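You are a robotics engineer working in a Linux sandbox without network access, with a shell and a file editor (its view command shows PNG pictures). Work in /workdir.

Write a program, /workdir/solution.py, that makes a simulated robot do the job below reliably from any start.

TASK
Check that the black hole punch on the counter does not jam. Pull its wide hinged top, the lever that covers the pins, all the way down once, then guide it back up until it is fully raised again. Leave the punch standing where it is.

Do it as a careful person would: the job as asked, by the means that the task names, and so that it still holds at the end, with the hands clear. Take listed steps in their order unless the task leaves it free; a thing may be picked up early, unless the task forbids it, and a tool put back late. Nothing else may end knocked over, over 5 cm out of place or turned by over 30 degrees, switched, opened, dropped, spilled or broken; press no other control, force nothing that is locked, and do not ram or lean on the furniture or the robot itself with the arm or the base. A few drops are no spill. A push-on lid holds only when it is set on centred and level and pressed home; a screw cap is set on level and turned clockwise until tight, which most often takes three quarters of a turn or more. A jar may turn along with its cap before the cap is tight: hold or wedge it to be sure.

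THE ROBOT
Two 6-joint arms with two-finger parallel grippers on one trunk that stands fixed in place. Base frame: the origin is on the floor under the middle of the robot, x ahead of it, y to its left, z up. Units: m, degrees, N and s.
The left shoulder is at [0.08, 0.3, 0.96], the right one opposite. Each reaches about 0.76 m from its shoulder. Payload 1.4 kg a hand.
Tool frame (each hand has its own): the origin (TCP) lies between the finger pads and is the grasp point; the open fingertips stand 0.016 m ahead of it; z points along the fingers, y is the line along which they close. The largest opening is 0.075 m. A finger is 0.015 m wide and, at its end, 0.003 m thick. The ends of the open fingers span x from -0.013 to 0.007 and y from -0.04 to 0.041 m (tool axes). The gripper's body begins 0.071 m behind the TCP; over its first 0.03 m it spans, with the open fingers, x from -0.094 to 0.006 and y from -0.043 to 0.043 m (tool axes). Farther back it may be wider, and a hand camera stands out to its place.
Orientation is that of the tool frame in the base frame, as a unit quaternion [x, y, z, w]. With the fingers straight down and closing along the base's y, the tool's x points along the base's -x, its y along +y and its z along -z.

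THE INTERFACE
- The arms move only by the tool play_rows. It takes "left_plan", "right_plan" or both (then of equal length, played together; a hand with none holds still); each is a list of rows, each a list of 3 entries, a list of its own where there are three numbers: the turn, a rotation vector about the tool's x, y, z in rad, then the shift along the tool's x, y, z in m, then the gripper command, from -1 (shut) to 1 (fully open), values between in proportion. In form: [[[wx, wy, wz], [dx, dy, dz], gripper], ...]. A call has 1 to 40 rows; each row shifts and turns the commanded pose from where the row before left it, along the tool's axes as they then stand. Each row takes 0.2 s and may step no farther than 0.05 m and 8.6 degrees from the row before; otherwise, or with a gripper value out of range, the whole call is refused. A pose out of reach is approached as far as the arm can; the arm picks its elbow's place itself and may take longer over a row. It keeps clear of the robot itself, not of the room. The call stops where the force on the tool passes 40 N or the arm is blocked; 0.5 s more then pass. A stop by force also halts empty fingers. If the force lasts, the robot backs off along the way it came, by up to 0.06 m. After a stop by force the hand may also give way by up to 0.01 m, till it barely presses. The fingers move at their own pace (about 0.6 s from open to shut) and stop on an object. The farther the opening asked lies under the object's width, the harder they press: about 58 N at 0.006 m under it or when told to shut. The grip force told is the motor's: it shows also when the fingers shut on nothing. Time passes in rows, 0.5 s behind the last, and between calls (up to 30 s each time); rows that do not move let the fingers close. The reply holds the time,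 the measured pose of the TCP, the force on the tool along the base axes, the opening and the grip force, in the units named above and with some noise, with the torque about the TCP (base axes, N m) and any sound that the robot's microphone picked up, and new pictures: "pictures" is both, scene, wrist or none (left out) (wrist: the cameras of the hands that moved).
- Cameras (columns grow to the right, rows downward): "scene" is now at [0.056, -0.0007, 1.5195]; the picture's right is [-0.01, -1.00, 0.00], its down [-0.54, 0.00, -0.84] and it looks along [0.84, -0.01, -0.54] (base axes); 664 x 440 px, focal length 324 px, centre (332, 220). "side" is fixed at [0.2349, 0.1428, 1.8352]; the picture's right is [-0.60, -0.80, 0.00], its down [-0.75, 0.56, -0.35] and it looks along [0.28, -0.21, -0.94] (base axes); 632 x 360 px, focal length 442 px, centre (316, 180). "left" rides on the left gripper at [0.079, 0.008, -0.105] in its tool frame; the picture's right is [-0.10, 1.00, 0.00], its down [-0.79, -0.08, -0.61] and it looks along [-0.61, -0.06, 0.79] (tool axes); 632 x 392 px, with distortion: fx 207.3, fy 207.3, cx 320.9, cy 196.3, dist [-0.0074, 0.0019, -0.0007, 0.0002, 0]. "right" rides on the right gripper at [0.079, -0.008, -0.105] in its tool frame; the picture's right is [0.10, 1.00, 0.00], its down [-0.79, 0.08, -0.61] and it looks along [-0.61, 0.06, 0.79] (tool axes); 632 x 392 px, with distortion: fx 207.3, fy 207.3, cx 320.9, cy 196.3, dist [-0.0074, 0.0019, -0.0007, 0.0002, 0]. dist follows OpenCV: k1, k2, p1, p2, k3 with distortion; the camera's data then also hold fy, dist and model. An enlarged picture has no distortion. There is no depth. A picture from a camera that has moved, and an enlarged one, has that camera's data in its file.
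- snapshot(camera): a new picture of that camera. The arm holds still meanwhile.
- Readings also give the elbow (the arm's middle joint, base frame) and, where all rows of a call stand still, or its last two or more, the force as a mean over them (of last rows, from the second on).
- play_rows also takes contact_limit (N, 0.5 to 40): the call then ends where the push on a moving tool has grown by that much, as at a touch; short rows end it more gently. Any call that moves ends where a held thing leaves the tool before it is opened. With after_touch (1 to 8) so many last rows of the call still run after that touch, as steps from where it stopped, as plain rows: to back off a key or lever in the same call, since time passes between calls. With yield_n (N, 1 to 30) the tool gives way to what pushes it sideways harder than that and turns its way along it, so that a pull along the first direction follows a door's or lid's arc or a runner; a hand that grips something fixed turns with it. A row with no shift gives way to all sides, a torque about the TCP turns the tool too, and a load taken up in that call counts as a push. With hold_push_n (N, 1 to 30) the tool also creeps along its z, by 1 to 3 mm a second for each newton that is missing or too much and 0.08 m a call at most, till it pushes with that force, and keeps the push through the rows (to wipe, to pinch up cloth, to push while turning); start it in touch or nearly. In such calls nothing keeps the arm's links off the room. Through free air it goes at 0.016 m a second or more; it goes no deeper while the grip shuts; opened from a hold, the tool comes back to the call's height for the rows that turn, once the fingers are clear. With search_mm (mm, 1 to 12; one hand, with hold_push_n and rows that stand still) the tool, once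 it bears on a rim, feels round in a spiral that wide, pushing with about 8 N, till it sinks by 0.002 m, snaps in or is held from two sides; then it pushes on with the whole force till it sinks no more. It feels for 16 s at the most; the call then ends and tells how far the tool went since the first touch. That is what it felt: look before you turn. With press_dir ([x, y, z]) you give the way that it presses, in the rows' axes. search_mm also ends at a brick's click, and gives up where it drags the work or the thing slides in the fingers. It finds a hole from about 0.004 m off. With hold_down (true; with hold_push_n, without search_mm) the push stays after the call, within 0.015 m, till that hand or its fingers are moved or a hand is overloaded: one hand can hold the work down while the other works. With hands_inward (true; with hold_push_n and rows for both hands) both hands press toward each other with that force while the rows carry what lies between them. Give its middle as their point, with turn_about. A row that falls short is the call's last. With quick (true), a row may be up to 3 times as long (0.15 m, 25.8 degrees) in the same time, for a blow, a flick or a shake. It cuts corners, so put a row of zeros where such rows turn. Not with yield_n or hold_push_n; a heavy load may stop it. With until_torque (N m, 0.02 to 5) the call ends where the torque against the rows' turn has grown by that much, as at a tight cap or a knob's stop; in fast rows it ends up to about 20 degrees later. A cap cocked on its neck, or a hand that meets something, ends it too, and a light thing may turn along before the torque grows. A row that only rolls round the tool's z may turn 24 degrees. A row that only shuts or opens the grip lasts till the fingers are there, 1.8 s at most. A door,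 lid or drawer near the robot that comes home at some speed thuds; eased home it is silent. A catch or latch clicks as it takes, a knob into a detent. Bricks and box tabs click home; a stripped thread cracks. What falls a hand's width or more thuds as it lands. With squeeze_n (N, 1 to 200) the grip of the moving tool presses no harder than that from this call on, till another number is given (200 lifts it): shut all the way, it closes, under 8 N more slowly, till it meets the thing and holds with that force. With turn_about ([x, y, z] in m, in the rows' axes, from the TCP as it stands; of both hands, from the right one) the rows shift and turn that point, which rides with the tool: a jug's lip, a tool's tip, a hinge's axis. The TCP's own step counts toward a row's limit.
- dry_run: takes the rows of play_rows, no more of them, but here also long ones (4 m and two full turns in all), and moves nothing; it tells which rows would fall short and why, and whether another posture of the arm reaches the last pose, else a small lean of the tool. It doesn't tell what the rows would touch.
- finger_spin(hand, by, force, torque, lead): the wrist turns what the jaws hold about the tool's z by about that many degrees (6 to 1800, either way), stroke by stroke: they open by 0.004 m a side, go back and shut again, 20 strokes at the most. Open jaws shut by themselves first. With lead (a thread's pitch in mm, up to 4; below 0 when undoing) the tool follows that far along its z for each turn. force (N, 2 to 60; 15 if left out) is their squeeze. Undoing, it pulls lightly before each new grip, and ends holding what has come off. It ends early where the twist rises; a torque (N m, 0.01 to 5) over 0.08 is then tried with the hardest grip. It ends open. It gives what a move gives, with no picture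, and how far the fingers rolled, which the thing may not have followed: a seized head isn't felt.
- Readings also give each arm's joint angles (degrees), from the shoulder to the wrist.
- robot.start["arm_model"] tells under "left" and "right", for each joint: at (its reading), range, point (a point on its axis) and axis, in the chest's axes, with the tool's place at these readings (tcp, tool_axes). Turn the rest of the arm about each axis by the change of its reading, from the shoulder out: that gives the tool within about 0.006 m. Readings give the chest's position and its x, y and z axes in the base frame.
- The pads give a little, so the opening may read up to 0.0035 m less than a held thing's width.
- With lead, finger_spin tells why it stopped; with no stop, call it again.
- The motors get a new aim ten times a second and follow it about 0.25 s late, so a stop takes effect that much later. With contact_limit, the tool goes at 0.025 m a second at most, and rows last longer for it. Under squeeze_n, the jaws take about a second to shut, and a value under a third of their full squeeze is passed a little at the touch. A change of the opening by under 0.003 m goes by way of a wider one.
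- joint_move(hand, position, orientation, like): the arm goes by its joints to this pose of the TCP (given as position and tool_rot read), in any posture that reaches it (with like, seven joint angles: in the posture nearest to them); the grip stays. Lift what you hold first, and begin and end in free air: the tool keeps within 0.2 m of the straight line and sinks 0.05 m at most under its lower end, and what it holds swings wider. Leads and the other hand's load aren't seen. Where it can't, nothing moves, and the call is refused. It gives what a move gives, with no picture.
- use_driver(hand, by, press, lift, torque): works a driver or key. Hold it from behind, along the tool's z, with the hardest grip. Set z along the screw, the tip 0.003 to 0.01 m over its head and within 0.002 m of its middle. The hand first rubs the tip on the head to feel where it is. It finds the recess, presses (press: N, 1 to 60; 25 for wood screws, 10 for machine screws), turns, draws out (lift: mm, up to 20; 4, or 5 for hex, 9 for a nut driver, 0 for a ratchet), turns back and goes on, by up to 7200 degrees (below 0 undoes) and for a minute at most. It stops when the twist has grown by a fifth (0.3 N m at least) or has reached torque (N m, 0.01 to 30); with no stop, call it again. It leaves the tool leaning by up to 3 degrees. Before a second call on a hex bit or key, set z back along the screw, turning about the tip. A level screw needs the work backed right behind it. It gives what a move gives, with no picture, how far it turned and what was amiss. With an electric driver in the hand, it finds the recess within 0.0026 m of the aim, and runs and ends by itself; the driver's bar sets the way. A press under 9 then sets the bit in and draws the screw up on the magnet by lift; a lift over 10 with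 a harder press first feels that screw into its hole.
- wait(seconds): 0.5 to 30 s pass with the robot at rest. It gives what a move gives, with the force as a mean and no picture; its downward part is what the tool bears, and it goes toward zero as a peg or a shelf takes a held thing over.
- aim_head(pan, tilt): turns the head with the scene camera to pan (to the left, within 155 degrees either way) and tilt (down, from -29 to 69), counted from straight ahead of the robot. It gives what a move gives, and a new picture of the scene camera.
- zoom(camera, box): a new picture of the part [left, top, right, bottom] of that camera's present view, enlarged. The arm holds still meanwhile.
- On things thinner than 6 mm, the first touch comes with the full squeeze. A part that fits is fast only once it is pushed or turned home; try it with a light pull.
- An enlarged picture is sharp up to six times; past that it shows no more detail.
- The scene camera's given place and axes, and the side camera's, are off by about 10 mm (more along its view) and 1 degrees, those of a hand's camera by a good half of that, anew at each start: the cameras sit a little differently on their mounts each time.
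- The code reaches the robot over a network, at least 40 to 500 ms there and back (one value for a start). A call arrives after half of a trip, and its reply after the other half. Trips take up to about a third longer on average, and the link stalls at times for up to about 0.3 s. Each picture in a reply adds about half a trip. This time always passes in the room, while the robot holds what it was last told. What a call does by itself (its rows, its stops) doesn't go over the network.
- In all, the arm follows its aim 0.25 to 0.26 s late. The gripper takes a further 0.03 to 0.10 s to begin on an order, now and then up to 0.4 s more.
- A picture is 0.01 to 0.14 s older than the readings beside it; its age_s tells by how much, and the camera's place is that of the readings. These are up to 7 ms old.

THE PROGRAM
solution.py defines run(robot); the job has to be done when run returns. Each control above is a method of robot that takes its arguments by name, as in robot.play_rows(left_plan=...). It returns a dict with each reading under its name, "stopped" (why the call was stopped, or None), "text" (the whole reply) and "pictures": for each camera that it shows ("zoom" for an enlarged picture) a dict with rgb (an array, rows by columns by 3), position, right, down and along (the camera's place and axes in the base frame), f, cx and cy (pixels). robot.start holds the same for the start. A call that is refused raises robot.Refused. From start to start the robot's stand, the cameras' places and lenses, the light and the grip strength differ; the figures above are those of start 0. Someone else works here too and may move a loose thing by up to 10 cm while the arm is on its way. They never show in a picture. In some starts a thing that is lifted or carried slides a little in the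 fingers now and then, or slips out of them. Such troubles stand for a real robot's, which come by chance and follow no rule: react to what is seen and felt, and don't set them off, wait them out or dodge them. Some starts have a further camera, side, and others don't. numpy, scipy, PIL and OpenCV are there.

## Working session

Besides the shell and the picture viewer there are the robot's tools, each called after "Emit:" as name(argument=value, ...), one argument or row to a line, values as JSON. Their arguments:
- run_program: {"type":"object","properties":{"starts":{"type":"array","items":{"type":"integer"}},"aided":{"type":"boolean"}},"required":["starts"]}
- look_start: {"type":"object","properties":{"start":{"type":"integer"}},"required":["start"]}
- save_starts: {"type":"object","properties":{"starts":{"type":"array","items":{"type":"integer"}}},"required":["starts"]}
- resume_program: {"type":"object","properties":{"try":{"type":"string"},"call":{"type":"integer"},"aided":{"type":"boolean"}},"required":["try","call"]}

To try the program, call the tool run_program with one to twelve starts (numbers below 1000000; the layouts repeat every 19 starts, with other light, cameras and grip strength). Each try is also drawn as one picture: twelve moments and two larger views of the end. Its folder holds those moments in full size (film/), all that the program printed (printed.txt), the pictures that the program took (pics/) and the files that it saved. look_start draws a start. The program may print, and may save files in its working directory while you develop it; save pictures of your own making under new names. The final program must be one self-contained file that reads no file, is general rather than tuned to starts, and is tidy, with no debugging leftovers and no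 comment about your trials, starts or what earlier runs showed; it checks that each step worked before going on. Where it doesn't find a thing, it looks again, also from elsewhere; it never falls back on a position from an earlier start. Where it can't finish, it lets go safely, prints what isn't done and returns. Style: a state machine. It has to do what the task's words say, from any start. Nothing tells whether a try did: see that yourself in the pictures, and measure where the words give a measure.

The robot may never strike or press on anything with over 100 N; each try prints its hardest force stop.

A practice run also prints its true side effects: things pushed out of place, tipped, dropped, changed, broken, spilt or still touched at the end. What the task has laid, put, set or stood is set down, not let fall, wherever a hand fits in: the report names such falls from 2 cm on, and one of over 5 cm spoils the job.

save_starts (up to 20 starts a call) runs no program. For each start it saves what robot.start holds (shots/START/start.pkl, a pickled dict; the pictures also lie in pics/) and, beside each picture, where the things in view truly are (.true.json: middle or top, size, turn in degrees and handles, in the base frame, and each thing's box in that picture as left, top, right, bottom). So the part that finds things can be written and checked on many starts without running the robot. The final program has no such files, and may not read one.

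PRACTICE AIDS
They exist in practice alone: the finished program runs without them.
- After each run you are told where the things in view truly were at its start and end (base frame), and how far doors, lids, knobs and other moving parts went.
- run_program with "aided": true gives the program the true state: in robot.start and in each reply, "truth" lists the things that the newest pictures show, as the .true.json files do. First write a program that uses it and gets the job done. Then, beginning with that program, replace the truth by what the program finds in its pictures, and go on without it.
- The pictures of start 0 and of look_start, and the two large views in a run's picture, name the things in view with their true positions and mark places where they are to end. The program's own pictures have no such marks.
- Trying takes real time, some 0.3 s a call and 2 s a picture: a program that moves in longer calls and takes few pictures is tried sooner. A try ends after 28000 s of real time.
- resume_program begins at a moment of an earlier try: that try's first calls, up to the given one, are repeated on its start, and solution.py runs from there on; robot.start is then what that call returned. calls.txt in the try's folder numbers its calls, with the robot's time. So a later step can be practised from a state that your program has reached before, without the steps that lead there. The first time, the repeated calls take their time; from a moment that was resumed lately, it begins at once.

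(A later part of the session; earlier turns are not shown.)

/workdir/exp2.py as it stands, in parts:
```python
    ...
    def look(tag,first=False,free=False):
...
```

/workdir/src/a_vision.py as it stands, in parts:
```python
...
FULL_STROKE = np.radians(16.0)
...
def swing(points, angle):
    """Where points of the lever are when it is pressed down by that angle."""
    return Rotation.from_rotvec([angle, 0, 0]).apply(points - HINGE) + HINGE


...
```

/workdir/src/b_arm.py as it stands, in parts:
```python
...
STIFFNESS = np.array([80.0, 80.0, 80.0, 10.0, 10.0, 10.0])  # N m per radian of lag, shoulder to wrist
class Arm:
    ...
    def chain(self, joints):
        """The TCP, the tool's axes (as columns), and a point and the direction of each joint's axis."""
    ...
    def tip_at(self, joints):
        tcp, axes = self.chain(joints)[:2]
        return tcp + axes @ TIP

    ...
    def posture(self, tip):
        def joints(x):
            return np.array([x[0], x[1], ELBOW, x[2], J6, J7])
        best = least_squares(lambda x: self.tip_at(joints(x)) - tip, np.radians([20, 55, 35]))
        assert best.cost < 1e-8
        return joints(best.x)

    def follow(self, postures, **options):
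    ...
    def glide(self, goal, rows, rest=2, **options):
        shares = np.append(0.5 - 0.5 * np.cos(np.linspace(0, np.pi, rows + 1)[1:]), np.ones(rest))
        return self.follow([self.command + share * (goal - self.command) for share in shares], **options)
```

```bash
cd /workdir && ls && cat src/a_vision.py
```

```text
devlib.py
exp.py
exp2.py
exp_press.py
fshape.py
kin.py
lg.sh
my
pics
post.py
runs
shape.py
shots
show.py
solution.py
src
start0
tv.py
tv2.py
var.py
import cv2
import numpy as np
from scipy.ndimage import map_coordinates
from scipy.optimize import least_squares
from scipy.spatial.transform import Rotation

# ---------------------------------------------------------------- shapes
# A shape is a list of convex pieces, each an array of corners. Punch frame: origin under the
# middle of the base, x along the hinge, y from the lever's free edge to the hinge, z up.
# A state places a shape: [x, y, z, yaw, lean about y, lean about x, lever angle or opening].

HINGE = np.array([0.0, 0.029, 0.034])
LEVER_HALF_WIDTH = 0.054
FREE_EDGE_Y = -0.0437
HINGE_EDGE_Y = 0.0307
FULL_STROKE = np.radians(16.0)


def rounded_box(half_x, y0, y1, z0, z1, corner, bevel):
    rings = ((bevel, z0), (0, z0 + bevel), (0, z1 - bevel), (0.3 * bevel, z1 - 0.3 * bevel), (bevel, z1))
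    return np.array([[sx * (half_x - corner + (corner - inset) * np.cos(a)), y + sy * (corner - inset) * np.sin(a), z]
                     for inset, z in rings
                     for sx in (-1, 1)
                     for sy, y in ((-1, y0 + corner), (1, y1 - corner))
                     for a in np.radians([0, 30, 60, 90])])


def lever_top(x, y):
    """The point of the raised lever's upper face over (x, y)."""
    s = (y - HINGE_EDGE_Y) / (FREE_EDGE_Y - HINGE_EDGE_Y)
    arch = 4 * s * (1 - s) * (0.0087 - 0.0052 * s)
    crown = 0.0029 * (1 - (x / LEVER_HALF_WIDTH) ** 2)
    return np.stack([x, y, 0.0386 + 0.0328 * s + arch + crown], -1)


def lever_rib(s):
    """The lever's cross-section at the share s of the way from the hinge to the free edge."""
    across = np.linspace(-1, 1, 7)
    edge = FREE_EDGE_Y - 0.0034 * (1 - across ** 2)
    top = lever_top(across * LEVER_HALF_WIDTH, HINGE_EDGE_Y + s * (edge - HINGE_EDGE_Y))
    return np.vstack([top, top - (0.0045 + 0.0014 * s) * np.array([0, 0.276, 0.961])])


def between(ribs):
    return [np.vstack(pair) for pair in zip(ribs, ribs[1:])]


def swing(points, angle):
    """Where points of the lever are when it is pressed down by that angle."""
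    return Rotation.from_rotvec([angle, 0, 0]).apply(points - HINGE) + HINGE


PUNCH_BODY = [rounded_box(0.058, -0.0525, 0.0525, 0.0, 0.0147, 0.0096, 0.0015),
              rounded_box(0.0517, 0.0, 0.044, 0.012, 0.0373, 0.0035, 0.0035)]
PUNCH_LEVER = between([lever_rib(s) for s in np.linspace(0, 1, 7)])

# Cross-sections of a finger in the tool frame: z, its two ends in x, inner face, outer face.
FINGER_RIBS = ((0.016, 0.0053, -0.0067, -0.0006, 0.0022),
               (-0.0073, 0.0054, -0.0254, -0.0003, 0.0059),
               (-0.056, 0.0057, -0.076, 0.0041, 0.0253))
FINGER_END = np.array([0.0, 0.0, 0.016])
FINGER_WAIST = np.array([0.006, 0.0, -0.034])


def punch_shape(angle):
    return PUNCH_BODY + [swing(piece, angle) for piece in PUNCH_LEVER]


def finger_shape(opening):
    return [piece for side in (-1, 1) for piece in between(
        [np.array([[x, side * (opening / 2 + y), z] for x in (x0, x1) for y in (inner, outer)])
         for z, x0, x1, inner, outer in FINGER_RIBS])]


def attitude(state):
    return Rotation.from_euler("zyx", state[3:6]).as_matrix()


def placed(shape, state):
    turn = attitude(state)
    return [piece @ turn.T + state[:3] for piece in shape(state[6])]


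# ---------------------------------------------------------------- seeing

class View:
    """A picture with its camera, in which dark shapes are found by their outline."""

    def __init__(self, picture):
        self.origin = np.array(picture["position"], float)
        self.axes = np.array([picture[name] for name in ("right", "down", "along")], float)
        self.f = float(picture["f"])
        self.centre = np.array([picture["cx"], picture["cy"]], float)
        light = np.asarray(picture["rgb"]).max(2).astype(np.float32)
        if picture.get("dist") is not None:
            ideal = np.array([[self.f, 0, self.centre[0]], [0, self.f, self.centre[1]], [0, 0, 1]])
            lens = ideal.copy()
            lens[1, 1] = picture.get("fy", self.f)
            maps = cv2.initUndistortRectifyMap(lens, np.array(picture["dist"], float), None, ideal,
                                               light.shape[::-1], cv2.CV_32FC1)
            light = cv2.remap(light, *maps, cv2.INTER_LINEAR, borderMode=cv2.BORDER_REPLICATE)
        self.light = cv2.GaussianBlur(light, (0, 0), 0.8)
        self.size = np.array(light.shape[::-1])
        self.dark = np.clip((0.7 - self.light / np.percentile(self.light, 60)) / 0.25, 0, 1).astype(np.float32)
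        self.hidden = np.zeros(light.shape, np.uint8)

    def depth(self, points):
        return (points - self.origin) @ self.axes[2]

    def pixels(self, points):
        local = (points - self.origin) @ self.axes.T
        return self.centre + self.f * local[..., :2] / np.maximum(local[..., 2:], 0.01)

    def point(self, pixel, depth):
        return self.origin + depth * np.append((pixel - self.centre) / self.f, 1) @ self.axes

    def shows(self, pixels, margin):
        return ((pixels >= margin) & (pixels < self.size - margin)).all(-1)

    def silhouette(self, pieces):
        mask = np.zeros(self.light.shape, np.uint8)
        for piece in pieces:
            cv2.fillConvexPoly(mask, cv2.convexHull(np.round(16 * self.pixels(piece)).astype(np.int32)), 1, shift=4)
        return mask

    def outline(self, pieces):
        """Samples of the visible outline: the two corners each lies between, its share of the
        way from one to the other, its pixel and the outward normal there."""
        samples, first = [], 0
        for piece in pieces:
            corners = self.pixels(piece)
            a = cv2.convexHull(corners.astype(np.float32), returnPoints=False).ravel()
            b = np.roll(a, -1)
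            sides = corners[b] - corners[a]
            lengths = np.linalg.norm(sides, axis=1)
            ends = np.append(0, np.cumsum(lengths))
            along = np.arange(1.0, ends[-1], max(2.0, ends[-1] / 150))
            k = np.searchsorted(ends, along) - 1
            share = (along - ends[k]) / lengths[k]
            samples.append(np.c_[first + a[k], first + b[k], share, corners[a[k]] + share[:, None] * sides[k],
                                 sides[k, 1] / lengths[k], -sides[k, 0] / lengths[k]])
            first += len(piece)
        samples = np.vstack(samples)
        samples = samples[self.shows(samples[:, 3:5], 5)]
        u, v = np.round(samples[:, 3:5] + 2 * samples[:, 5:]).astype(int).T
        samples = samples[(self.silhouette(pieces) | self.hidden)[v, u] == 0]
        return samples[:, :2].astype(int), samples[:, 2:3], samples[:, 3:5], samples[:, 5:]

    def edges(self, pixels, normals, reach):
        """How far along each normal the picture steps from dark to light, and whether it does."""
        steps = np.arange(-reach - 1.5, reach + 1.6, 0.5)
        line = pixels[:, None] + steps[:, None] * normals[:, None]
        light = map_coordinates(self.light, [line[..., 1], line[..., 0]], order=1, mode="nearest")
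        rise = light[:, 6:] - light[:, :-6]
        best, each = rise.argmax(1), np.arange(len(pixels))
        peak = np.clip(rise - 0.6 * rise[each, best, None], 0, None)
        peak *= np.abs(np.arange(rise.shape[1]) - best[:, None]) <= 4
        return peak @ steps[3:-3] / (peak.sum(1) + 1e-9), rise[each, best] > 0.25 * light[each, best] + 4

    def match(self, shape, guess, span, depths):
        """Shifts a shape by up to span pixels, at these multiples of its distance, to where the
        picture is dark inside it and light around it. Gives a score up to 1, and the state."""
        best = (0.0, guess)
        pieces = placed(shape, guess)
        middle = np.vstack(pieces).mean(0)
        dark = np.pad((self.dark - 0.5) * (1 - self.hidden), span)
        for factor in depths:
            mask = self.silhouette([piece + (factor - 1) * (middle - self.origin) for piece in pieces])
            mask &= 1 - self.hidden
            area = cv2.countNonZero(mask)
            rim = 2 * int(1 + np.sqrt(area) / 12) + 1
            grown = cv2.dilate(mask, np.ones((rim, rim), np.uint8)) & (1 - self.hidden)
            ring = grown - mask
            if area < 100 or not ring.any():
                continue
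            x, y, w, h = cv2.boundingRect(grown)
            box = np.s_[y:y + h, x:x + w]
            template = (mask[box] / area - ring[box] / cv2.countNonZero(ring)).astype(np.float32)
            scores = cv2.matchTemplate(dark[y:y + h + 2 * span, x:x + w + 2 * span], template, cv2.TM_CCORR)
            _, score, _, shift = cv2.minMaxLoc(scores)
            if score > best[0]:
                moved = self.point(self.pixels(middle) + shift - span, factor * self.depth(middle))
                best = (score, np.r_[guess[:3] + moved - middle, guess[3:]])
        return best

    def fit(self, shape, guess, spread, reach):
        """Pulls a shape's outline onto the edges within reach pixels; spread tells how far each
        part of the state may be off. Gives the share of the outline that fits, and the state."""
        state, spread = np.array(guess, float), np.array(spread)
        for reach in np.geomspace(reach, 2.5, 9):
            pieces = placed(shape, state)
            ends, share, pixels, normals = self.outline(pieces)
            if len(pixels) < 30:
                return 0.0, state
            gaps, found = self.edges(pixels, normals, reach)
            corners = self.pixels(np.vstack(pieces))
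            slopes = []
            for nudge in np.diag(1e-3 * spread):
                moves = (self.pixels(np.vstack(placed(shape, state + nudge))) - corners) / 1e-3
                slopes.append((((1 - share) * moves[ends[:, 0]] + share * moves[ends[:, 1]]) * normals).sum(1))
            slopes, misses = np.array(slopes), gaps
            for scale in (reach, reach / 2, reach / 4, reach / 4):
                weighted = slopes * found / (scale ** 2 + misses ** 2) / 4
                step = np.linalg.solve(weighted @ slopes.T + np.eye(7), weighted @ gaps + (guess - state) / spread)
                misses = gaps - step @ slopes
            state += step * spread
        size = np.ptp(corners, axis=0).max()
        return np.mean(found & (np.abs(misses) < 0.5 + size / 250)), state

    def dark_spots(self, smallest, largest):
        """The middles and radii of the dark patches with a radius in that range, in pixels."""
        solid = cv2.morphologyEx((self.dark > 0.5).astype(np.uint8), cv2.MORPH_CLOSE, np.ones((5, 5), np.uint8))
        radii = cv2.distanceTransform(solid, cv2.DIST_L2, 5)
        while True:
            _, radius, _, pixel = cv2.minMaxLoc(radii)
            if radius < smallest:
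                return
            if radius <= largest:
                yield np.array(pixel, float), radius
            cv2.circle(radii, pixel, int(2 * radius), 0, -1)


def punch_candidates(view):
    """The dark things in a wide view that could be the punch, the likeliest first."""
    found = []
    for pixel, radius in view.dark_spots(0.05 * view.f / 1.4, 0.06 * view.f / 0.35):
        foot = view.point(pixel, 0.052 * view.f / radius) - [0, 0, 0.03]
        if not view.shows(pixel, radius) or np.hypot(*foot[:2]) > 1.3:
            continue
        turns = [view.match(punch_shape, np.r_[foot, yaw, 0, 0, 0], int(radius), (0.85, 0.95, 1.05, 1.17))
                 for yaw in np.radians(np.arange(-180, 180, 20))]
        turns = sorted((turn for turn in turns if turn[0] > 0.55), key=lambda turn: -turn[0])
        fits = [view.fit(punch_shape, state, [0.05, 0.05, 0.05, 0.3, 0.01, 0.01, 0.01], 4) for _, state in turns[:5]]
        found += sorted(fits, key=lambda fit: -fit[0])[:2]
    return sorted((fit for fit in found if fit[0] > 0.4), key=lambda fit: -fit[0])


def finger_offset(view, tcp, axes, opening):
    """How far the fingers appear from where the hand camera's stated place puts them, in the
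    tool's axes; None if the picture doesn't show them well."""
    view.origin, view.axes = (view.origin - tcp) @ axes, view.axes @ axes
    state = np.r_[np.zeros(6), opening]
    for span in (32, 4):
        view.hidden[:] = 0
        view.hidden[int(view.pixels(state[:3] + FINGER_WAIST)[1]):] = 1
        _, state = view.match(finger_shape, state, span, 1 + np.linspace(-1, 1, 7) * span / 300)
        share, state = view.fit(finger_shape, state, [0.01, 0.01, 0.01, 0.008, 0.008, 0.008, 1e-4], 5)
    return state[:3] + attitude(state) @ FINGER_END - FINGER_END if share > 0.7 else None
```

```bash
cd /workdir && cat src/b_arm.py && cat exp2.py && cat var.py && cat lg.sh && cat show.py
```

```text
# ---------------------------------------------------------------- moving

STIFFNESS = np.array([80.0, 80.0, 80.0, 10.0, 10.0, 10.0])  # N m per radian of lag, shoulder to wrist


class Arm:
    """One arm, moved in joint space. Rows are relative, so it keeps track of its own command."""

    def __init__(self, robot, hand):
        self.robot, self.hand, self.reply = robot, hand, robot.start
        model = robot.start["arm_model"][hand]
        chest, chest_axes = np.array(robot.start["chest position"]), np.array(robot.start["chest axes"])
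        self.real = [i for i, axis in enumerate(model["axis"]) if any(axis)]
        self.home = np.radians(model["at"])[self.real]
        self.limits = np.radians(model["range"])[self.real]
        self.pivots = np.array(model["point"])[self.real] @ chest_axes + chest
        self.spindles = np.array(model["axis"])[self.real] @ chest_axes
        self.home_tcp = np.array(model["tcp"]) @ chest_axes + chest
        self.home_axes = Rotation.from_matrix((np.array(model["tool_axes"]) @ chest_axes).T).as_matrix()
        self.command = self.home.copy()
        self.grip = 1.0

    def chain(self, joints):
        """The TCP, the tool's axes (as columns), and a point and the direction of each joint's axis."""
        turn, shift, pivots, spindles = np.eye(3), np.zeros(3), [], []
        steps = Rotation.from_rotvec(self.spindles * (joints - self.home)[:, None]).as_matrix()
        for pivot, spindle, step in zip(self.pivots, self.spindles, steps):
            pivots.append(turn @ pivot + shift)
            spindles.append(turn @ spindle)
            shift = shift + turn @ (pivot - step @ pivot)
            turn = turn @ step
        return turn @ self.home_tcp + shift, turn @ self.home_axes, np.array(pivots), np.array(spindles)

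    def tip_at(self, joints):
        tcp, axes = self.chain(joints)[:2]
        return tcp + axes @ TIP

    @property
    def joints(self):
        return np.radians(self.reply[self.hand + "_joint angles"])[self.real]

    @property
    def pose(self):
        return (np.array(self.reply[self.hand + "_position"]),
                Rotation.from_quat(self.reply[self.hand + "_tool_rot"]).as_matrix())

    @property
    def tip(self):
        tcp, axes = self.pose
        return tcp + axes @ TIP

    def posture(self, tip):
        def joints(x):
            return np.array([x[0], x[1], ELBOW, x[2], J6, J7])
        best = least_squares(lambda x: self.tip_at(joints(x)) - tip, np.radians([20, 55, 35]))
        assert best.cost < 1e-8
        return joints(best.x)

    def follow(self, postures, **options):
        rows = []
        tcp, axes = self.chain(self.command)[:2]
        for joints in postures:
            next_tcp, next_axes = self.chain(joints)[:2]
            rows.append([Rotation.from_matrix(axes.T @ next_axes).as_rotvec().tolist(),
                         ((next_tcp - tcp) @ axes).tolist(), self.grip])
            tcp, axes = next_tcp, next_axes
        self.reply = self.robot.play_rows(**{self.hand + "_plan": rows}, **options)
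        self.command = postures[-1]
        return self.reply

    def glide(self, goal, rows, rest=2, **options):
        shares = np.append(0.5 - 0.5 * np.cos(np.linspace(0, np.pi, rows + 1)[1:]), np.ones(rest))
        return self.follow([self.command + share * (goal - self.command) for share in shares], **options)
import pickle,sys
np.set_printoptions(precision=1,suppress=True,linewidth=200)
OUT=[]
def thing(r,n):
    l=[o for o in r.get('truth',[]) if o['name']==n]
    return l[0] if l else {}
G=np.mgrid[-15:15.1:.1,-15:15.1:.1].reshape(2,-1).T;G=G[np.argsort(np.linalg.norm(G,axis=1))]
def run(robot):
    global TIP,ELBOW,J6,J7
    so=sys.stdout;sys.stdout=open('log.txt','w')
    try:
        V=dict(w=0,tip=[0,0,.016],e=40,j6=90,j7=90,spot=(-.04,-.037),lim=.9,mu=1.,Fs=(2,5,7,9,11,13,14,15,8,0));V.update(VAR.get(robot.start['head pan, tilt'][0],{}));print(V)
        TIP=np.array(V['tip']);ELBOW,J6,J7=np.radians([V['e'],V['j6'],V['j7']])
        go(robot,V)
    finally:
        pickle.dump(OUT,open('out.pkl','wb'));sys.stdout.close();sys.stdout=so
def go(robot,V):
    s=robot.start;a=Arm(robot,'right')
    off=finger_offset(View(s['pictures']['right']),*a.pose,s['right_width'])
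    punch=punch_candidates(View(s['pictures']['scene']))[0][1]
    Y=attitude(np.r_[punch[:4],0,0])
    spot=lever_top(*np.array(V['spot']))
    a.grip=V['w']/.0375-1
    up=np.radians([0,-8,102,46,90,30]);a.glide(up,14)
    p,R=a.chain(up)[:2];a.reply=robot.joint_move(hand='right',position=p.tolist(),orientation=Rotation.from_matrix(R).as_quat().tolist())
    st=[punch.copy()]
    def look(tag,first=False,free=False):
        r=a.reply;OUT.append((tag,r));v=View(r['pictures']['right']);p,R=a.pose;v.origin=v.origin-R@off
        v.hidden=cv2.dilate(v.silhouette([x@R.T+p for x in finger_shape(r['right_width'])]),np.ones((7,7),np.uint8))
        v.hidden[int(v.pixels(p+R@[.006,0,-.05])[1]):]=1
        g=st[0].copy()
        if free is not False: g[6]=free
        m,g=v.match(punch_shape,g,*((70,(.8,.9,1,1.1,1.2)) if first else (20,(.95,1,1.05))))
        sh,st[0]=v.fit(punch_shape,g,[.02,.02,.02,.06,.06,.06,.1 if free is not False else 1e-3],10)
        r['fit']=(off,st[0])
        tip=(a.tip-st[0][:3])@attitude(st[0]);on=swing(tip,-st[0][6])
        if tag not in ('over','near'): print(f'{tag:5} s{sh:.2f} lev {thing(r,"hole punch lever").get("now")} seen {np.degrees(st[0][6]):.1f}','on',1000*(on-spot),'h',round(1000*(on[2]-lever_top(on[0],on[1])[2]),1),'dq',np.degrees(a.command-a.joints),thing(r,'hole punch').get('centre',[0])[:2],'THUD' if 'thud' in r['text'] else '','REACH' if 'out of reach' in r['text'] else '','STOP' if r['stopped'] else '',r['right_width'])
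        return tip
    aim=punch[:3]+Y@spot+[-.02,-.01,.07]
    a.glide(a.posture(aim),16,pictures='wrist');tip=look('over',True)
    for h in (.03,.015,.015):
        aim=aim+Y@(spot+[0,0,h]-tip)*(1 if h>.02 else .8)
        a.glide(a.posture(aim),6,pictures='wrist');tip=look('near')
    h=a.tip_at(a.joints)+Y@(spot-tip)
    def cmd(F,tip):
        q=a.posture(tip);_,_,P,A=a.chain(q);J=np.cross(A,tip-P)
        Fs=np.c_[G,-F*np.ones(len(G))];Fv=Fs[(np.abs(Fs@J[3:].T)<=V['lim']).all(1).argmax()]
        n=np.linalg.norm(Fv[:2])
        if 'fy' in V and F>2: Fv[1]=-V['fy']*F
        if n>V['mu']*F: Fv[:2]*=V['mu']*F/n
        return q+J@Fv/STIFFNESS,Fv
    for i in range(2):
        a.glide(cmd(2,h)[0],6,pictures='wrist');look('touch' if i else 'near',free=0);h[2]=a.tip_at(a.joints)[2]
    print(np.degrees(a.joints),'tilt',np.degrees(st[0][3:6]),'dz',1000*(st[0][2]-.91))
    if 'w2' in V:
        global TIP
        a.grip=V['w2']/.0375-1;TIP=np.array([0,V['w2']/2,.016])
        a.glide(cmd(2,h)[0],5,pictures='wrist');look('close',free=0)
        h[0]+=.003
    if 'blk' in V:
        for ratio,F0,dF,rest in ((0.1,7,.25,2),(0.1,7,.25,0),(.55,12,.35,2)):
            last=''
            for F in np.arange(F0,22,dF):
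                f=np.clip((F-2)/10,0,1);tip=h+Y@(swing(spot,f*FULL_STROKE)-spot)
                q=a.posture(tip);_,_,P,A=a.chain(q);J=np.cross(A,tip-P)
                r=a.glide(q+J@[.92*ratio*F,.38*ratio*F,-F]/STIFFNESS,8 if F==F0 else 1,rest=rest)
                p,R=a.chain(a.command)[:2];pm,Rm=a.pose;w=np.degrees(Rotation.from_matrix(R@Rm.T).as_rotvec())
                line=f"F{F:.2f} lev {thing(r,'hole punch lever').get('now')} dq {np.degrees(a.command-a.joints)} rot {np.linalg.norm(w):.2f} pos {1000*np.linalg.norm(p-pm):.0f} F {r['right_ft_force']}"
                if r['stopped']: print(last);print(line,r['stopped'][:50]);a.command=a.joints;break
                last=last.split('\n')[-1]+'\n'+line
            else: print(last)
            a.glide(a.posture(h+[0,0,.04]),8)
            p,R=a.chain(a.command)[:2];a.reply=robot.joint_move(hand='right',position=p.tolist(),orientation=Rotation.from_matrix(R).as_quat().tolist())
            a.glide(a.posture(h+[0,0,.015]),6);a.glide(cmd(2,h)[0],6,pictures='wrist');look('again',free=0)
        V['Fs']=[]
    if 'fric' in V:
        for d in (0,6,12,18,24,10):
            F=5+d*.06
            q=a.posture(h+[.00092*d,.00038*d-.003,-.008]);_,_,P,A=a.chain(q);J=np.cross(A,a.tip_at(q)-P)
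            r=a.glide(q+J@[0,0,-F]/STIFFNESS,5,pictures='wrist');look(f'd{d}',free=.08)
            if r['stopped']: a.command=a.joints;break
        V['Fs']=[]
    for F in V['Fs'][1:]:
        f=np.clip((F-2)/10,0,1)
        qc,Fv=cmd(F,h+Y@(swing(spot,f*FULL_STROKE)-spot))
        r=a.glide(qc,5,pictures='wrist');look(f'F{F} {np.linalg.norm(Fv[:2]):.1f}',free=0 if r['stopped'] else f*FULL_STROKE*.9)
        if r['stopped']: a.command=a.joints;break
    if 'w2' in V: a.grip=.2;a.glide(a.command,2)
    a.glide(a.posture(h+[-0.04,-.015,0.035]),8,pictures='wrist');look('up',free=0)
S=dict(w=.04,tip=[0,.02,.016],spot=(-.044,-.044),blk=1)
VAR={7.9:S,19.5:S,6.1:S}
for d in runs/$1_start*; do echo $d; cat $d/log.txt | sed -E 's/ +/ /g; s/\[ /[/g' | grep -v '^{'; done
import sys,pickle,numpy as np,cv2
from PIL import Image
o=pickle.load(open(f'runs/{sys.argv[1]}/out.pkl','rb'))
sel=sys.argv[2:]
ims=[]
for tag,r in o:
    for c,p in r.get('pictures',{}).items():
        if not sel or tag in sel or c in sel or f'{tag}:{c}' in sel:
            im=np.zeros((440,664,3),np.uint8); a=p['rgb']; im[:a.shape[0],:a.shape[1]]=(255*(a/255.)**0.75)
            cv2.putText(im,f'{tag}:{c}',(5,20),0,0.7,(255,255,0),2); ims.append(im)
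while len(ims)%3: ims.append(ims[0]*0)
Image.fromarray(np.vstack([np.hstack(ims[i:i+3]) for i in range(0,len(ims),3)])).save('my/z.png')
```

```bash
cd /workdir && grep -l "hold_push\|yield_n" runs/*/calls.txt; ls runs; cat runs/003*/calls.txt | cut -c1-200 | head -30; python -c "
import pickle,numpy as np
s=pickle.load(open('shots/10/start.pkl','rb'))
m=s['arm_model']['right']
for k,v in m.items(): print(k,v)
print(s.keys())
"
```

```text
003_start0
003_start19
004_start0
005_start0
006_start0
007_start0
007_start19
007_start38
007_start57
008_start0
009_start1
009_start2
009_start3
010_start1
010_start2
010_start3
011_start1
012_start1
012_start2
012_start3
013_start2
014_start1
014_start10
014_start4
014_start7
015_start10
015_start3
015_start4
016_start1
016_start3
016_start6
017_start1
017_start10
017_start4
018_start1
018_start4
018_start7
019_start1
019_start10
019_start2
1 1.3 s aim_head
2 1.9 s zoom
3 2.5 s zoom
1 1.2 s aim_head
2 1.3 s zoom
3 1.4 s zoom
at [-0.23, 26.79, 0.0, 93.32, 60.48, 89.63, -0.27]
range [[-148.0, 173.0], [-88.0, 118.0], [0.0, 0.0], [2.0, 175.0], [-88.0, 88.0], [2.0, 178.0], [-118.0, 118.0]]
point [[0.06, -0.3, -0.0409], [0.08, -0.3001, 0.0], [0.08, -0.3001, 0.0], [0.199, -0.3005, 0.2357], [0.441, -0.3015, 0.1647], [0.4798, -0.3017, 0.0903], [0.4399, -0.3013, 0.0554]]
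axis [[0.0, 0.0, 1.0], [0.0039, 1.0, 0.0], [0.0, 0.0, 0.0], [0.0039, 1.0, 0.0], [0.0039, 1.0, 0.0], [-0.9999, 0.0039, 0.0103], [-0.0102, 0.0065, -0.9999]]
slides [False, False, False, False, False, False, False]
tcp [0.3946, -0.3005, -0.0752]
tool_axes [[-0.9999, -0.0007, 0.0102], [-0.0007, 1.0, 0.0065], [-0.0102, 0.0065, -0.9999]]
dict_keys(['stopped', 'text', 'time', 'left_position', 'left_tool_rot', 'left_ft_force', 'left_ft_torque', 'left_width', 'left_grip_force', 'left_joint angles', 'left_elbow', 'right_position', 'right_tool_rot', 'right_ft_force', 'right_ft_torque', 'right_width', 'right_grip_force', 'right_joint angles', 'right_elbow', 'chest position', 'chest axes', 'head pan, tilt', 'pictures', 'arm_model'])
```

```bash
cd /workdir && bash lg.sh 018 | cut -c1-220 | head -70
```

```text
runs/018_start1
touch s0.98 lev -0.0 seen 0.6 on [-1.5 -1. 5.3] h 5.2 dq [-0. 1. 1.1 1.3 0. -0.4] [0.72, 0.03] 0.0
[21.5 53.7 39.5 35. 90.3 90. ] tilt [-0.4 -4.8 -0.3] dz 19.563445391870605
F5 1.3 s0.98 lev 4.2 seen 4.6 on [0.9 2.7 5.1] h 5.7 dq [-0.2 2.7 0.3 5.9 0.7 -0.8] [0.72, 0.03] 0.0
F7 3.7 s0.98 lev 5.9 seen 6.1 on [4.2 0.7 5.3] h 5.1 dq [-0.2 2.9 2.1 5.7 1.3 -1. ] [0.72, 0.03] 0.0
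F9 6.0 s0.96 lev 8.8 seen 8.8 on [7.8 3. 5. ] h 5.2 dq [-0.1 3.5 2.2 7.4 1.6 -1. ] [0.72, 0.03] 0.0
F11 8.2 s0.95 lev 10.4 seen 10.2 on [14.2 1.7 5.2] h 4.7 dq [-0.2 4.1 2.9 8.6 1.9 -1.3] [0.72, 0.03] 0.0
F13 10.4 s0.99 lev 0.3 seen 0.7 on [24. -0.2 5.2] h 3.7 dq [-0.4 5.6 3.1 13.2 3.2 -2.2] [0.721, 0.031] STOP 0.0
up s0.99 lev -0.0 seen -0.1 on [-43.7 -22.5 15.2] h 13.7 dq [0.2 -2.8 2.3 -3.9 -1. 0. ] [0.721, 0.031] 0.0
runs/018_start4
touch s0.93 lev -0.0 seen -0.3 on [-2.5 2. 3.9] h 4.6 dq [-0.1 1.5 -0.2 2.4 0.3 -0.4] [0.72, 0.03] 0.04
[21.5 54.8 40.8 37.3 90. 90. ] tilt [-1.4 -0.4 1.2] dz 2.9937912829053337
close s0.98 lev 0.3 seen 0.0 on [-0.6 2.1 3.6] h 4.2 dq [-0.1 1. 0.5 2.6 0.3 -0.4] [0.72, 0.03] 0.0202
F5 1.3 s0.96 lev 3.4 seen 3.2 on [1.4 4.9 3.2] h 4.3 dq [-0.4 2.6 1.1 5.1 0.8 -0.8] [0.72, 0.03] 0.0204
F7 3.7 s0.96 lev 8.3 seen 8.3 on [3.6 6.8 2.1] h 3.5 dq [-0.4 3.3 0.9 6.3 1.3 -0.8] [0.72, 0.03] 0.0207
F9 6.0 s0.99 lev 9.2 seen 9.3 on [4.2 6.4 1.7] h 3.0 dq [-0.6 4.2 1.6 6.2 2.5 -0.8] [0.72, 0.03] 0.021
F11 8.3 s0.98 lev 12.7 seen 12.9 on [4.3 6.8 1. ] h 2.4 dq [-0.7 4.7 2.5 6. 3.3 -0.6] [0.72, 0.03] 0.0213
F13 10.6 s0.98 lev 14.1 seen 14.3 on [4.4 7. 1. ] h 2.4 dq [-0.8 5.7 2.7 6.3 3.8 -0.7] [0.72, 0.03] 0.0216
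F14 11.8 s0.99 lev 14.9 seen 15.0 on [4.4 7.1 0.6] h 2.0 dq [-0.6 6.3 2.3 6.9 4. -0.7] [0.721, 0.03] 0.0216
F15 12.9 s0.99 lev 15.3 seen 15.3 on [4.8 7.2 0.5] h 1.9 dq [-0.5 6.5 2.9 6.6 4.1 -0.7] [0.721, 0.031] THUD 0.0216
F8 4.9 s0.99 lev 9.5 seen 9.6 on [4.7 6.7 1.4] h 2.6 dq [-0.4 2.7 3. 5.3 2. -0.8] [0.721, 0.031] 0.0213
F0 0.0 s1.00 lev -0.0 seen -0.2 on [2.1 5.5 3.2] h 4.4 dq [-0.1 0.1 -0.9 1.9 1. -0.1] [0.721, 0.03] STOP 0.0202
up s0.99 lev -0.0 seen -0.1 on [-38.9 -14.5 30.4] h 31.2 dq [0. -0.6 0. -0.3 -0.1 0.1] [0.721, 0.03] 0.0451
runs/018_start7
touch s0.99 lev -0.0 seen -0.1 on [-1.8 -0.4 3.7] h 3.8 dq [-0. 1.2 0.6 1.7 0.2 -0.4] [0.72, 0.03] 0.04
[21.3 54. 40. 40.1 90.1 90. ] tilt [0.1 -1.6 1.5] dz 8.966075404443385
F5 1.1 s0.99 lev 3.8 seen 3.6 on [-1.3 0.6 3.7] h 3.9 dq [0. 2.3 1.8 4. 0.9 -0.7] [0.72, 0.03] 0.0403
F7 3.4 s0.99 lev 6.8 seen 6.6 on [-0.4 0.9 3.7] h 4.0 dq [-0.1 3.4 1.4 5.2 1.5 -0.9] [0.72, 0.031] 0.0403
F9 5.5 s0.99 lev 10.2 seen 10.0 on [0.7 1.7 3.8] h 4.1 dq [-0.1 3.9 2.5 5. 2.2 -0.8] [0.72, 0.031] 0.0403
F11 7.6 s0.97 lev 12.1 seen 11.8 on [3.5 2.3 3.2] h 3.5 dq [-0.2 4.6 2.8 6. 2.7 -0.9] [0.721, 0.032] 0.0403
F13 9.8 s0.97 lev 15.4 seen 15.0 on [5.8 3.4 3.1] h 3.5 dq [-0.2 5.3 2.5 7.7 3.1 -1.1] [0.721, 0.032] THUD 0.0403
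F14 10.9 s0.97 lev 14.9 seen 14.5 on [6.4 3.8 3. ] h 3.5 dq [-0.2 5.4 3.6 7.3 3.7 -1.1] [0.721, 0.032] 0.0403
F15 12.0 s0.97 lev 15.8 seen 15.3 on [7.2 4. 2.9] h 3.3 dq [-0.2 5.7 3.9 7.4 3.9 -1. ] [0.721, 0.032] 0.0403
F8 4.5 s0.98 lev 9.0 seen 8.7 on [7.8 3.1 3.2] h 3.4 dq [-0.1 2.7 2.1 7.9 2. -1.2] [0.721, 0.032] 0.0403
F0 0.0 s0.98 lev -0.0 seen -0.1 on [1.4 -2.2 4.9] h 4.2 dq [0.2 -0.8 1.6 -0.5 0.1 -0.3] [0.721, 0.033] 0.04
up s0.92 lev -0.0 seen -0.5 on [-38.7 -16.7 26.1] h 25.9 dq [0.2 -1.7 0.9 -0.1 0.1 0. ] [0.721, 0.033] 0.04
```

```bash
cd /workdir && python - <<'E'
s=open('exp2.py').read()
s=s.replace("""        r=a.glide(qc,5,pictures='wrist');look(f'F{F} {np""","""        o={}
        if 'hp' in V and F>0:
            o=dict(hold_push_n=float(F*V['hp']),press_dir=(Fv/np.linalg.norm(Fv)@a.chain(a.command)[1]).tolist(),hold_down=V['hd'])
        r=a.glide(qc,5,pictures='wrist',**o)
        if o: print('   ',r['time'],r['right_ft_force'],r['stopped'],r['text'][:300].split('time:')[0],'|',r['text'].split('head pan')[-1][:300].replace('\\n',' '))
        look(f'F{F} {np""")
open('exp2.py','w').write(s)
open('var.py','w').write("""S=dict(w=.04,tip=[0,.02,.016],spot=(-.044,-.044),hp=.8,hd=True)
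VAR={6.1:S,-9.7:dict(S,hd=False)}
""")
E
cat src/a_vision.py src/b_arm.py exp2.py var.py > solution.py
```

```text
(no output)
```

Emit:
run_program(
  starts=[10,4],
  aided=true,
)

```text
start 10: the program ran to its end; ended at 29 s after 11 calls; force stops 0; side effects: none; picture: runs/020_start10/film.png
truly, at the start (base frame, m): hole punch lever middle [0.72, 0.02, 0.968], turned to -0.0 degrees (shut 0.0, open 16.0); kitchen scale tare button middle [0.672, -0.275, 0.929], slid to -0.0 (shut 0.0, open 0.002); marker pen middle [0.698, 0.38, 0.919], turned -20.0 degrees; button middle [0.698, -0.5, 0.912], turned 0.0 degrees; kitchen scale middle [0.758, -0.22, 0.919], turned -90.0 degrees; hole punch middle [0.72, 0.03, 0.929], turned 0.0 degrees; wire handle middle [0.82, 0.228, 0.935], turned to 0.0 degrees (shut 0.0, open 155.0); clip jaw middle [0.834, 0.246, 0.935], turned to -0.0 degrees (shut 0.0, open 38.0)
truly, at the end (base frame, m): hole punch lever middle [0.72, 0.02, 0.968], turned to -0.0 degrees (shut 0.0, open 16.0); hole punch middle [0.72, 0.03, 0.929], turned 0.0 degrees; kitchen scale middle [0.758, -0.22, 0.919], turned -90.0 degrees; kitchen scale tare button middle [0.672, -0.275, 0.929], slid to -0.0 (shut 0.0, open 0.002); marker pen middle [0.698, 0.38, 0.919], turned -20.0 degrees; wire handle middle [0.82, 0.228, 0.935], turned to 0.0 degrees (shut 0.0, open 155.0); wire handle middle [0.855, 0.222, 0.935], turned to 0.0 degrees (shut 0.0, open 155.0); binder clip middle [0.841, 0.244, 0.935], turned 80.0 degrees; clip jaw middle [0.834, 0.246, 0.935], turned to -0.0 degrees (shut 0.0, open 38.0); box lid middle [0.998, 0.1, 1.007], turned -85.0 degrees; gift box middle [0.998, 0.1, 0.958], turned -85.0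 degrees
truly, parts that move: hole punch lever turns from 0 (shut) to 16 (open) degrees: -0 at the start, -0 to 4.4 on the way, -0 at the end; kitchen scale tare button slides from 0 (shut) to 2 (open) mm: -0 at the start, -0 to -0 on the way, -0 at the end; wire handle turns from 0 (shut) to 155 (open) degrees: 0 at the start, 0 to 0 on the way, 0 at the end; clip jaw turns from 0 (shut) to 38 (open) degrees: -0 at the start, -0 to -0 on the way, -0 at the end; wire handle turns from 0 (shut) to 155 (open) degrees: 0 at the start, 0 to 0 on the way, 0 at the end; wire handle turns from 0 (shut) to 155 (open) degrees: 0 at the start, 0 to 0 on the way, 0 at the end

start 4: the program ran to its end; ended at 32 s after 12 calls; force stops 0; side effects: none; picture: runs/020_start4/film.png
truly, at the start (base frame, m): hole punch lever middle [0.72, 0.02, 0.968], turned to -0.0 degrees (shut 0.0, open 16.0); kitchen scale tare button middle [0.672, -0.275, 0.929], slid to -0.0 (shut 0.0, open 0.002); marker pen middle [0.698, 0.38, 0.919], turned -20.0 degrees; button middle [0.698, -0.5, 0.912], turned 0.0 degrees; kitchen scale middle [0.758, -0.22, 0.919], turned -90.0 degrees; hole punch middle [0.72, 0.03, 0.929], turned 0.0 degrees; wire handle middle [0.82, 0.228, 0.935], turned to 0.0 degrees (shut 0.0, open 155.0); clip jaw middle [0.834, 0.246, 0.935], turned to -0.0 degrees (shut 0.0, open 38.0)
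truly, at the end (base frame, m): hole punch lever middle [0.72, 0.02, 0.968], turned to -0.0 degrees (shut 0.0, open 16.0); hole punch middle [0.72, 0.031, 0.929], turned 0.0 degrees; kitchen scale middle [0.758, -0.22, 0.919], turned -90.0 degrees; kitchen scale tare button middle [0.672, -0.275, 0.929], slid to -0.0 (shut 0.0, open 0.002); marker pen middle [0.698, 0.38, 0.919], turned -20.0 degrees; wire handle middle [0.82, 0.228, 0.935], turned to 0.0 degrees (shut 0.0, open 155.0); wire handle middle [0.855, 0.222, 0.935], turned to 0.0 degrees (shut 0.0, open 155.0); binder clip middle [0.841, 0.244, 0.935], turned 80.0 degrees; clip jaw middle [0.834, 0.246, 0.935], turned to -0.0 degrees (shut 0.0, open 38.0); box lid middle [0.998, 0.1, 1.007], turned -85.0 degrees; gift box middle [0.998, 0.1, 0.958], turned -85.0 degrees
truly, parts that move: hole punch lever turns from 0 (shut) to 16 (open) degrees: -0 at the start, -0 to 8.2 on the way, -0 at the end; kitchen scale tare button slides from 0 (shut) to 2 (open) mm: -0 at the start, -0 to -0 on the way, -0 at the end; wire handle turns from 0 (shut) to 155 (open) degrees: 0 at the start, 0 to 0 on the way, 0 at the end; clip jaw turns from 0 (shut) to 38 (open) degrees: -0 at the start, -0 to -0 on the way, -0 at the end; wire handle turns from 0 (shut) to 155 (open) degrees: 0 at the start, 0 to 0 on the way, 0 at the end; wire handle turns from 0 (shut) to 155 (open) degrees: 0 at the start, 0 to 0 on the way, 0 at the end
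```

```bash
cd /workdir && bash lg.sh 020 | cut -c1-420
```

```text
runs/020_start10
touch s0.94 lev -0.0 seen -0.2 on [-1.5 0.3 3.6] h 3.8 dq [-0.1 0.9 1.1 1.5 0.3 -0.2] [0.72, 0.03] 0.04
[20.6 56.5 39.5 39.1 90.1 89.8] tilt [-0.7 3.4 -1.1] dz -17.728187416989893
 23.5 [0.8, 0.5, 6.1] None | , tilt: [6.1, 26.1]
F5 0.4 s0.92 lev 4.4 seen 4.1 on [1.1 2.5 3.1] h 3.7 dq [-0.1 3. -0.6 7.4 0.9 -0.8] [0.72, 0.03] 0.0403
 26.1 [3.4, 1.8, 1.8] stopped in row 7 (right hand): the arm was blocked (hand on something outside); the commanded pose is now the measured one | , tilt: [6.1, 26.1] stops so far: 1 stopped in row 7 (right hand): the arm was blocked (hand on something outside); the commanded pose is now the measured one
F7 2.6 s0.95 lev -0.0 seen -0.3 on [15.5 2.2 4.5] h 3.9 dq [-0.2 3. 0.8 12. 1.8 -1.2] [0.72, 0.03] STOP 0.04
up s0.96 lev -0.0 seen -0.3 on [-39.9 -20.9 14.6] h 13.4 dq [0.2 -2.1 1.3 -2.5 -0.6 0.2] [0.72, 0.03] 0.04
runs/020_start4
touch s0.96 lev -0.0 seen -0.1 on [-2.7 0.8 3.5] h 3.9 dq [-0.1 1.5 0. 2. 0.3 -0.2] [0.72, 0.03] 0.04
[21.2 54.3 40.6 39.5 90.1 89.8] tilt [-1.6 -0.5 0.8] dz 2.7624649178421556
 24.2 [3.1, 1.1, 7.0] None | , tilt: [-9.7, 38.5]
F5 0.5 s0.99 lev 5.7 seen 5.5 on [2.8 2.8 3.1] h 3.6 dq [-0.2 3.1 -1.3 8.7 1.2 -0.9] [0.72, 0.03] 0.0403
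 26.4 [-1.9, -0.4, 7.6] None | , tilt: [-9.7, 38.5]
F7 2.7 s0.98 lev 8.2 seen 7.9 on [9.8 3.6 2.6] h 2.8 dq [-0.2 3.2 -0.7 10.8 1.5 -0.9] [0.72, 0.03] 0.0403
 29.2 [1.6, 1.8, 1.8] stopped in row 7 (right hand): the arm was blocked (hand on something outside); the commanded pose is now the measured one | , tilt: [-9.7, 38.5] stops so far: 1 stopped in row 7 (right hand): the arm was blocked (hand on something outside); the commanded pose is now the measured one
F9 4.9 s0.96 lev 0.2 seen 0.1 on [25.5 4.9 3.1] h 2.7 dq [-0.2 2.4 2.9 14.5 2.4 -1.6] [0.72, 0.031] STOP 0.0403
up s0.98 lev -0.0 seen 0.0 on [-42.6 -22.2 16.5] h 15.2 dq [-0. -3.1 3.6 -4.6 -1. 0.1] [0.72, 0.031] 0.04
```

```bash
cd /workdir && python - <<'E'
s=open('exp2.py').read()
i=s.index("    h=a.tip_at(a.joints)+Y@(spot-tip)")
s=s[:i]+'''    h=a.tip_at(a.joints)+Y@(spot-tip)
    def cmd(F,tip,r):
        q=a.posture(tip);_,_,P,A=a.chain(q);J=np.cross(A,tip-P)
        return q+J@[r*F*np.cos(q[0]),r*F*np.sin(q[0]),-F]/STIFFNESS
    def force():
        q=a.joints;_,_,P,A=a.chain(q);J=np.cross(A,a.tip_at(q)-P)
        F=np.linalg.lstsq(J/STIFFNESS[:,None],a.command-q,rcond=None)[0]
        print('      F',F,a.reply['right_grip_force'],(a.reply['stopped'] or '')[:70])
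    a.glide(cmd(2,h,0),6,pictures='wrist');look('touch',free=0);h[2]=a.tip_at(a.joints)[2]
    print(np.degrees(a.joints),'tilt',np.degrees(st[0][3:6]),'dz',1000*(st[0][2]-.91))
    global TIP
    TIP=np.array([0,.01,.016]);a.grip=.026/.0375-1
    a.glide(cmd(2.5,h,0),3,rest=0)
    a.grip=-1;a.glide(a.command,1,rest=5,squeeze_n=V['sq'],pictures='wrist');w=a.reply['right_width'];TIP=np.array([0,w/2,.016]);look('close',free=0);force()
    o={}
    if V['sq']<8: a.grip=(w-.0003)/.0375-1;o=dict(squeeze_n=30)
    now=max(0,st[0][6])
    for Fs in V['Fs']:
        base=a.tip_at(a.joints);qs=[];q0=a.command
        for F in Fs:
            ang=np.clip((F-2)/10,0,1)*FULL_STROKE
            q=cmd(F,base+Y@(swing(spot,ang)-swing(spot,now)),V['r'])
            n=V.get('n',5) if F>2 else 14
            qs+=[q0+(q-q0)*k/n for k in range(1,n+1)]+[q]*2;q0=q
        r=a.follow(qs,pictures='wrist',**o);look(f'F{Fs}',free=0 if r['stopped'] else ang*.9);force();now=st[0][6]
        if r['stopped']: a.command=a.joints;break
    a.grip=.2;a.glide(a.command,2)
    TIP=np.array([0,.02,.016])
    a.glide(a.posture(h+[-0.04,-.015,0.035]),8,pictures='wrist');look('up',free=0)
'''
open('exp3.py','w').write(s)
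open('var.py','w').write("""S=dict(w=.04,tip=[0,.02,.016],spot=(-.041,-.038),sq=3,r=.7,Fs=[(5,),(9,),(16,13),(2,)])
VAR={6.1:S,-9.7:dict(S,sq=12)}
""")
E
cat src/a_vision.py src/b_arm.py exp3.py var.py > solution.py
```

```text
(no output)
```

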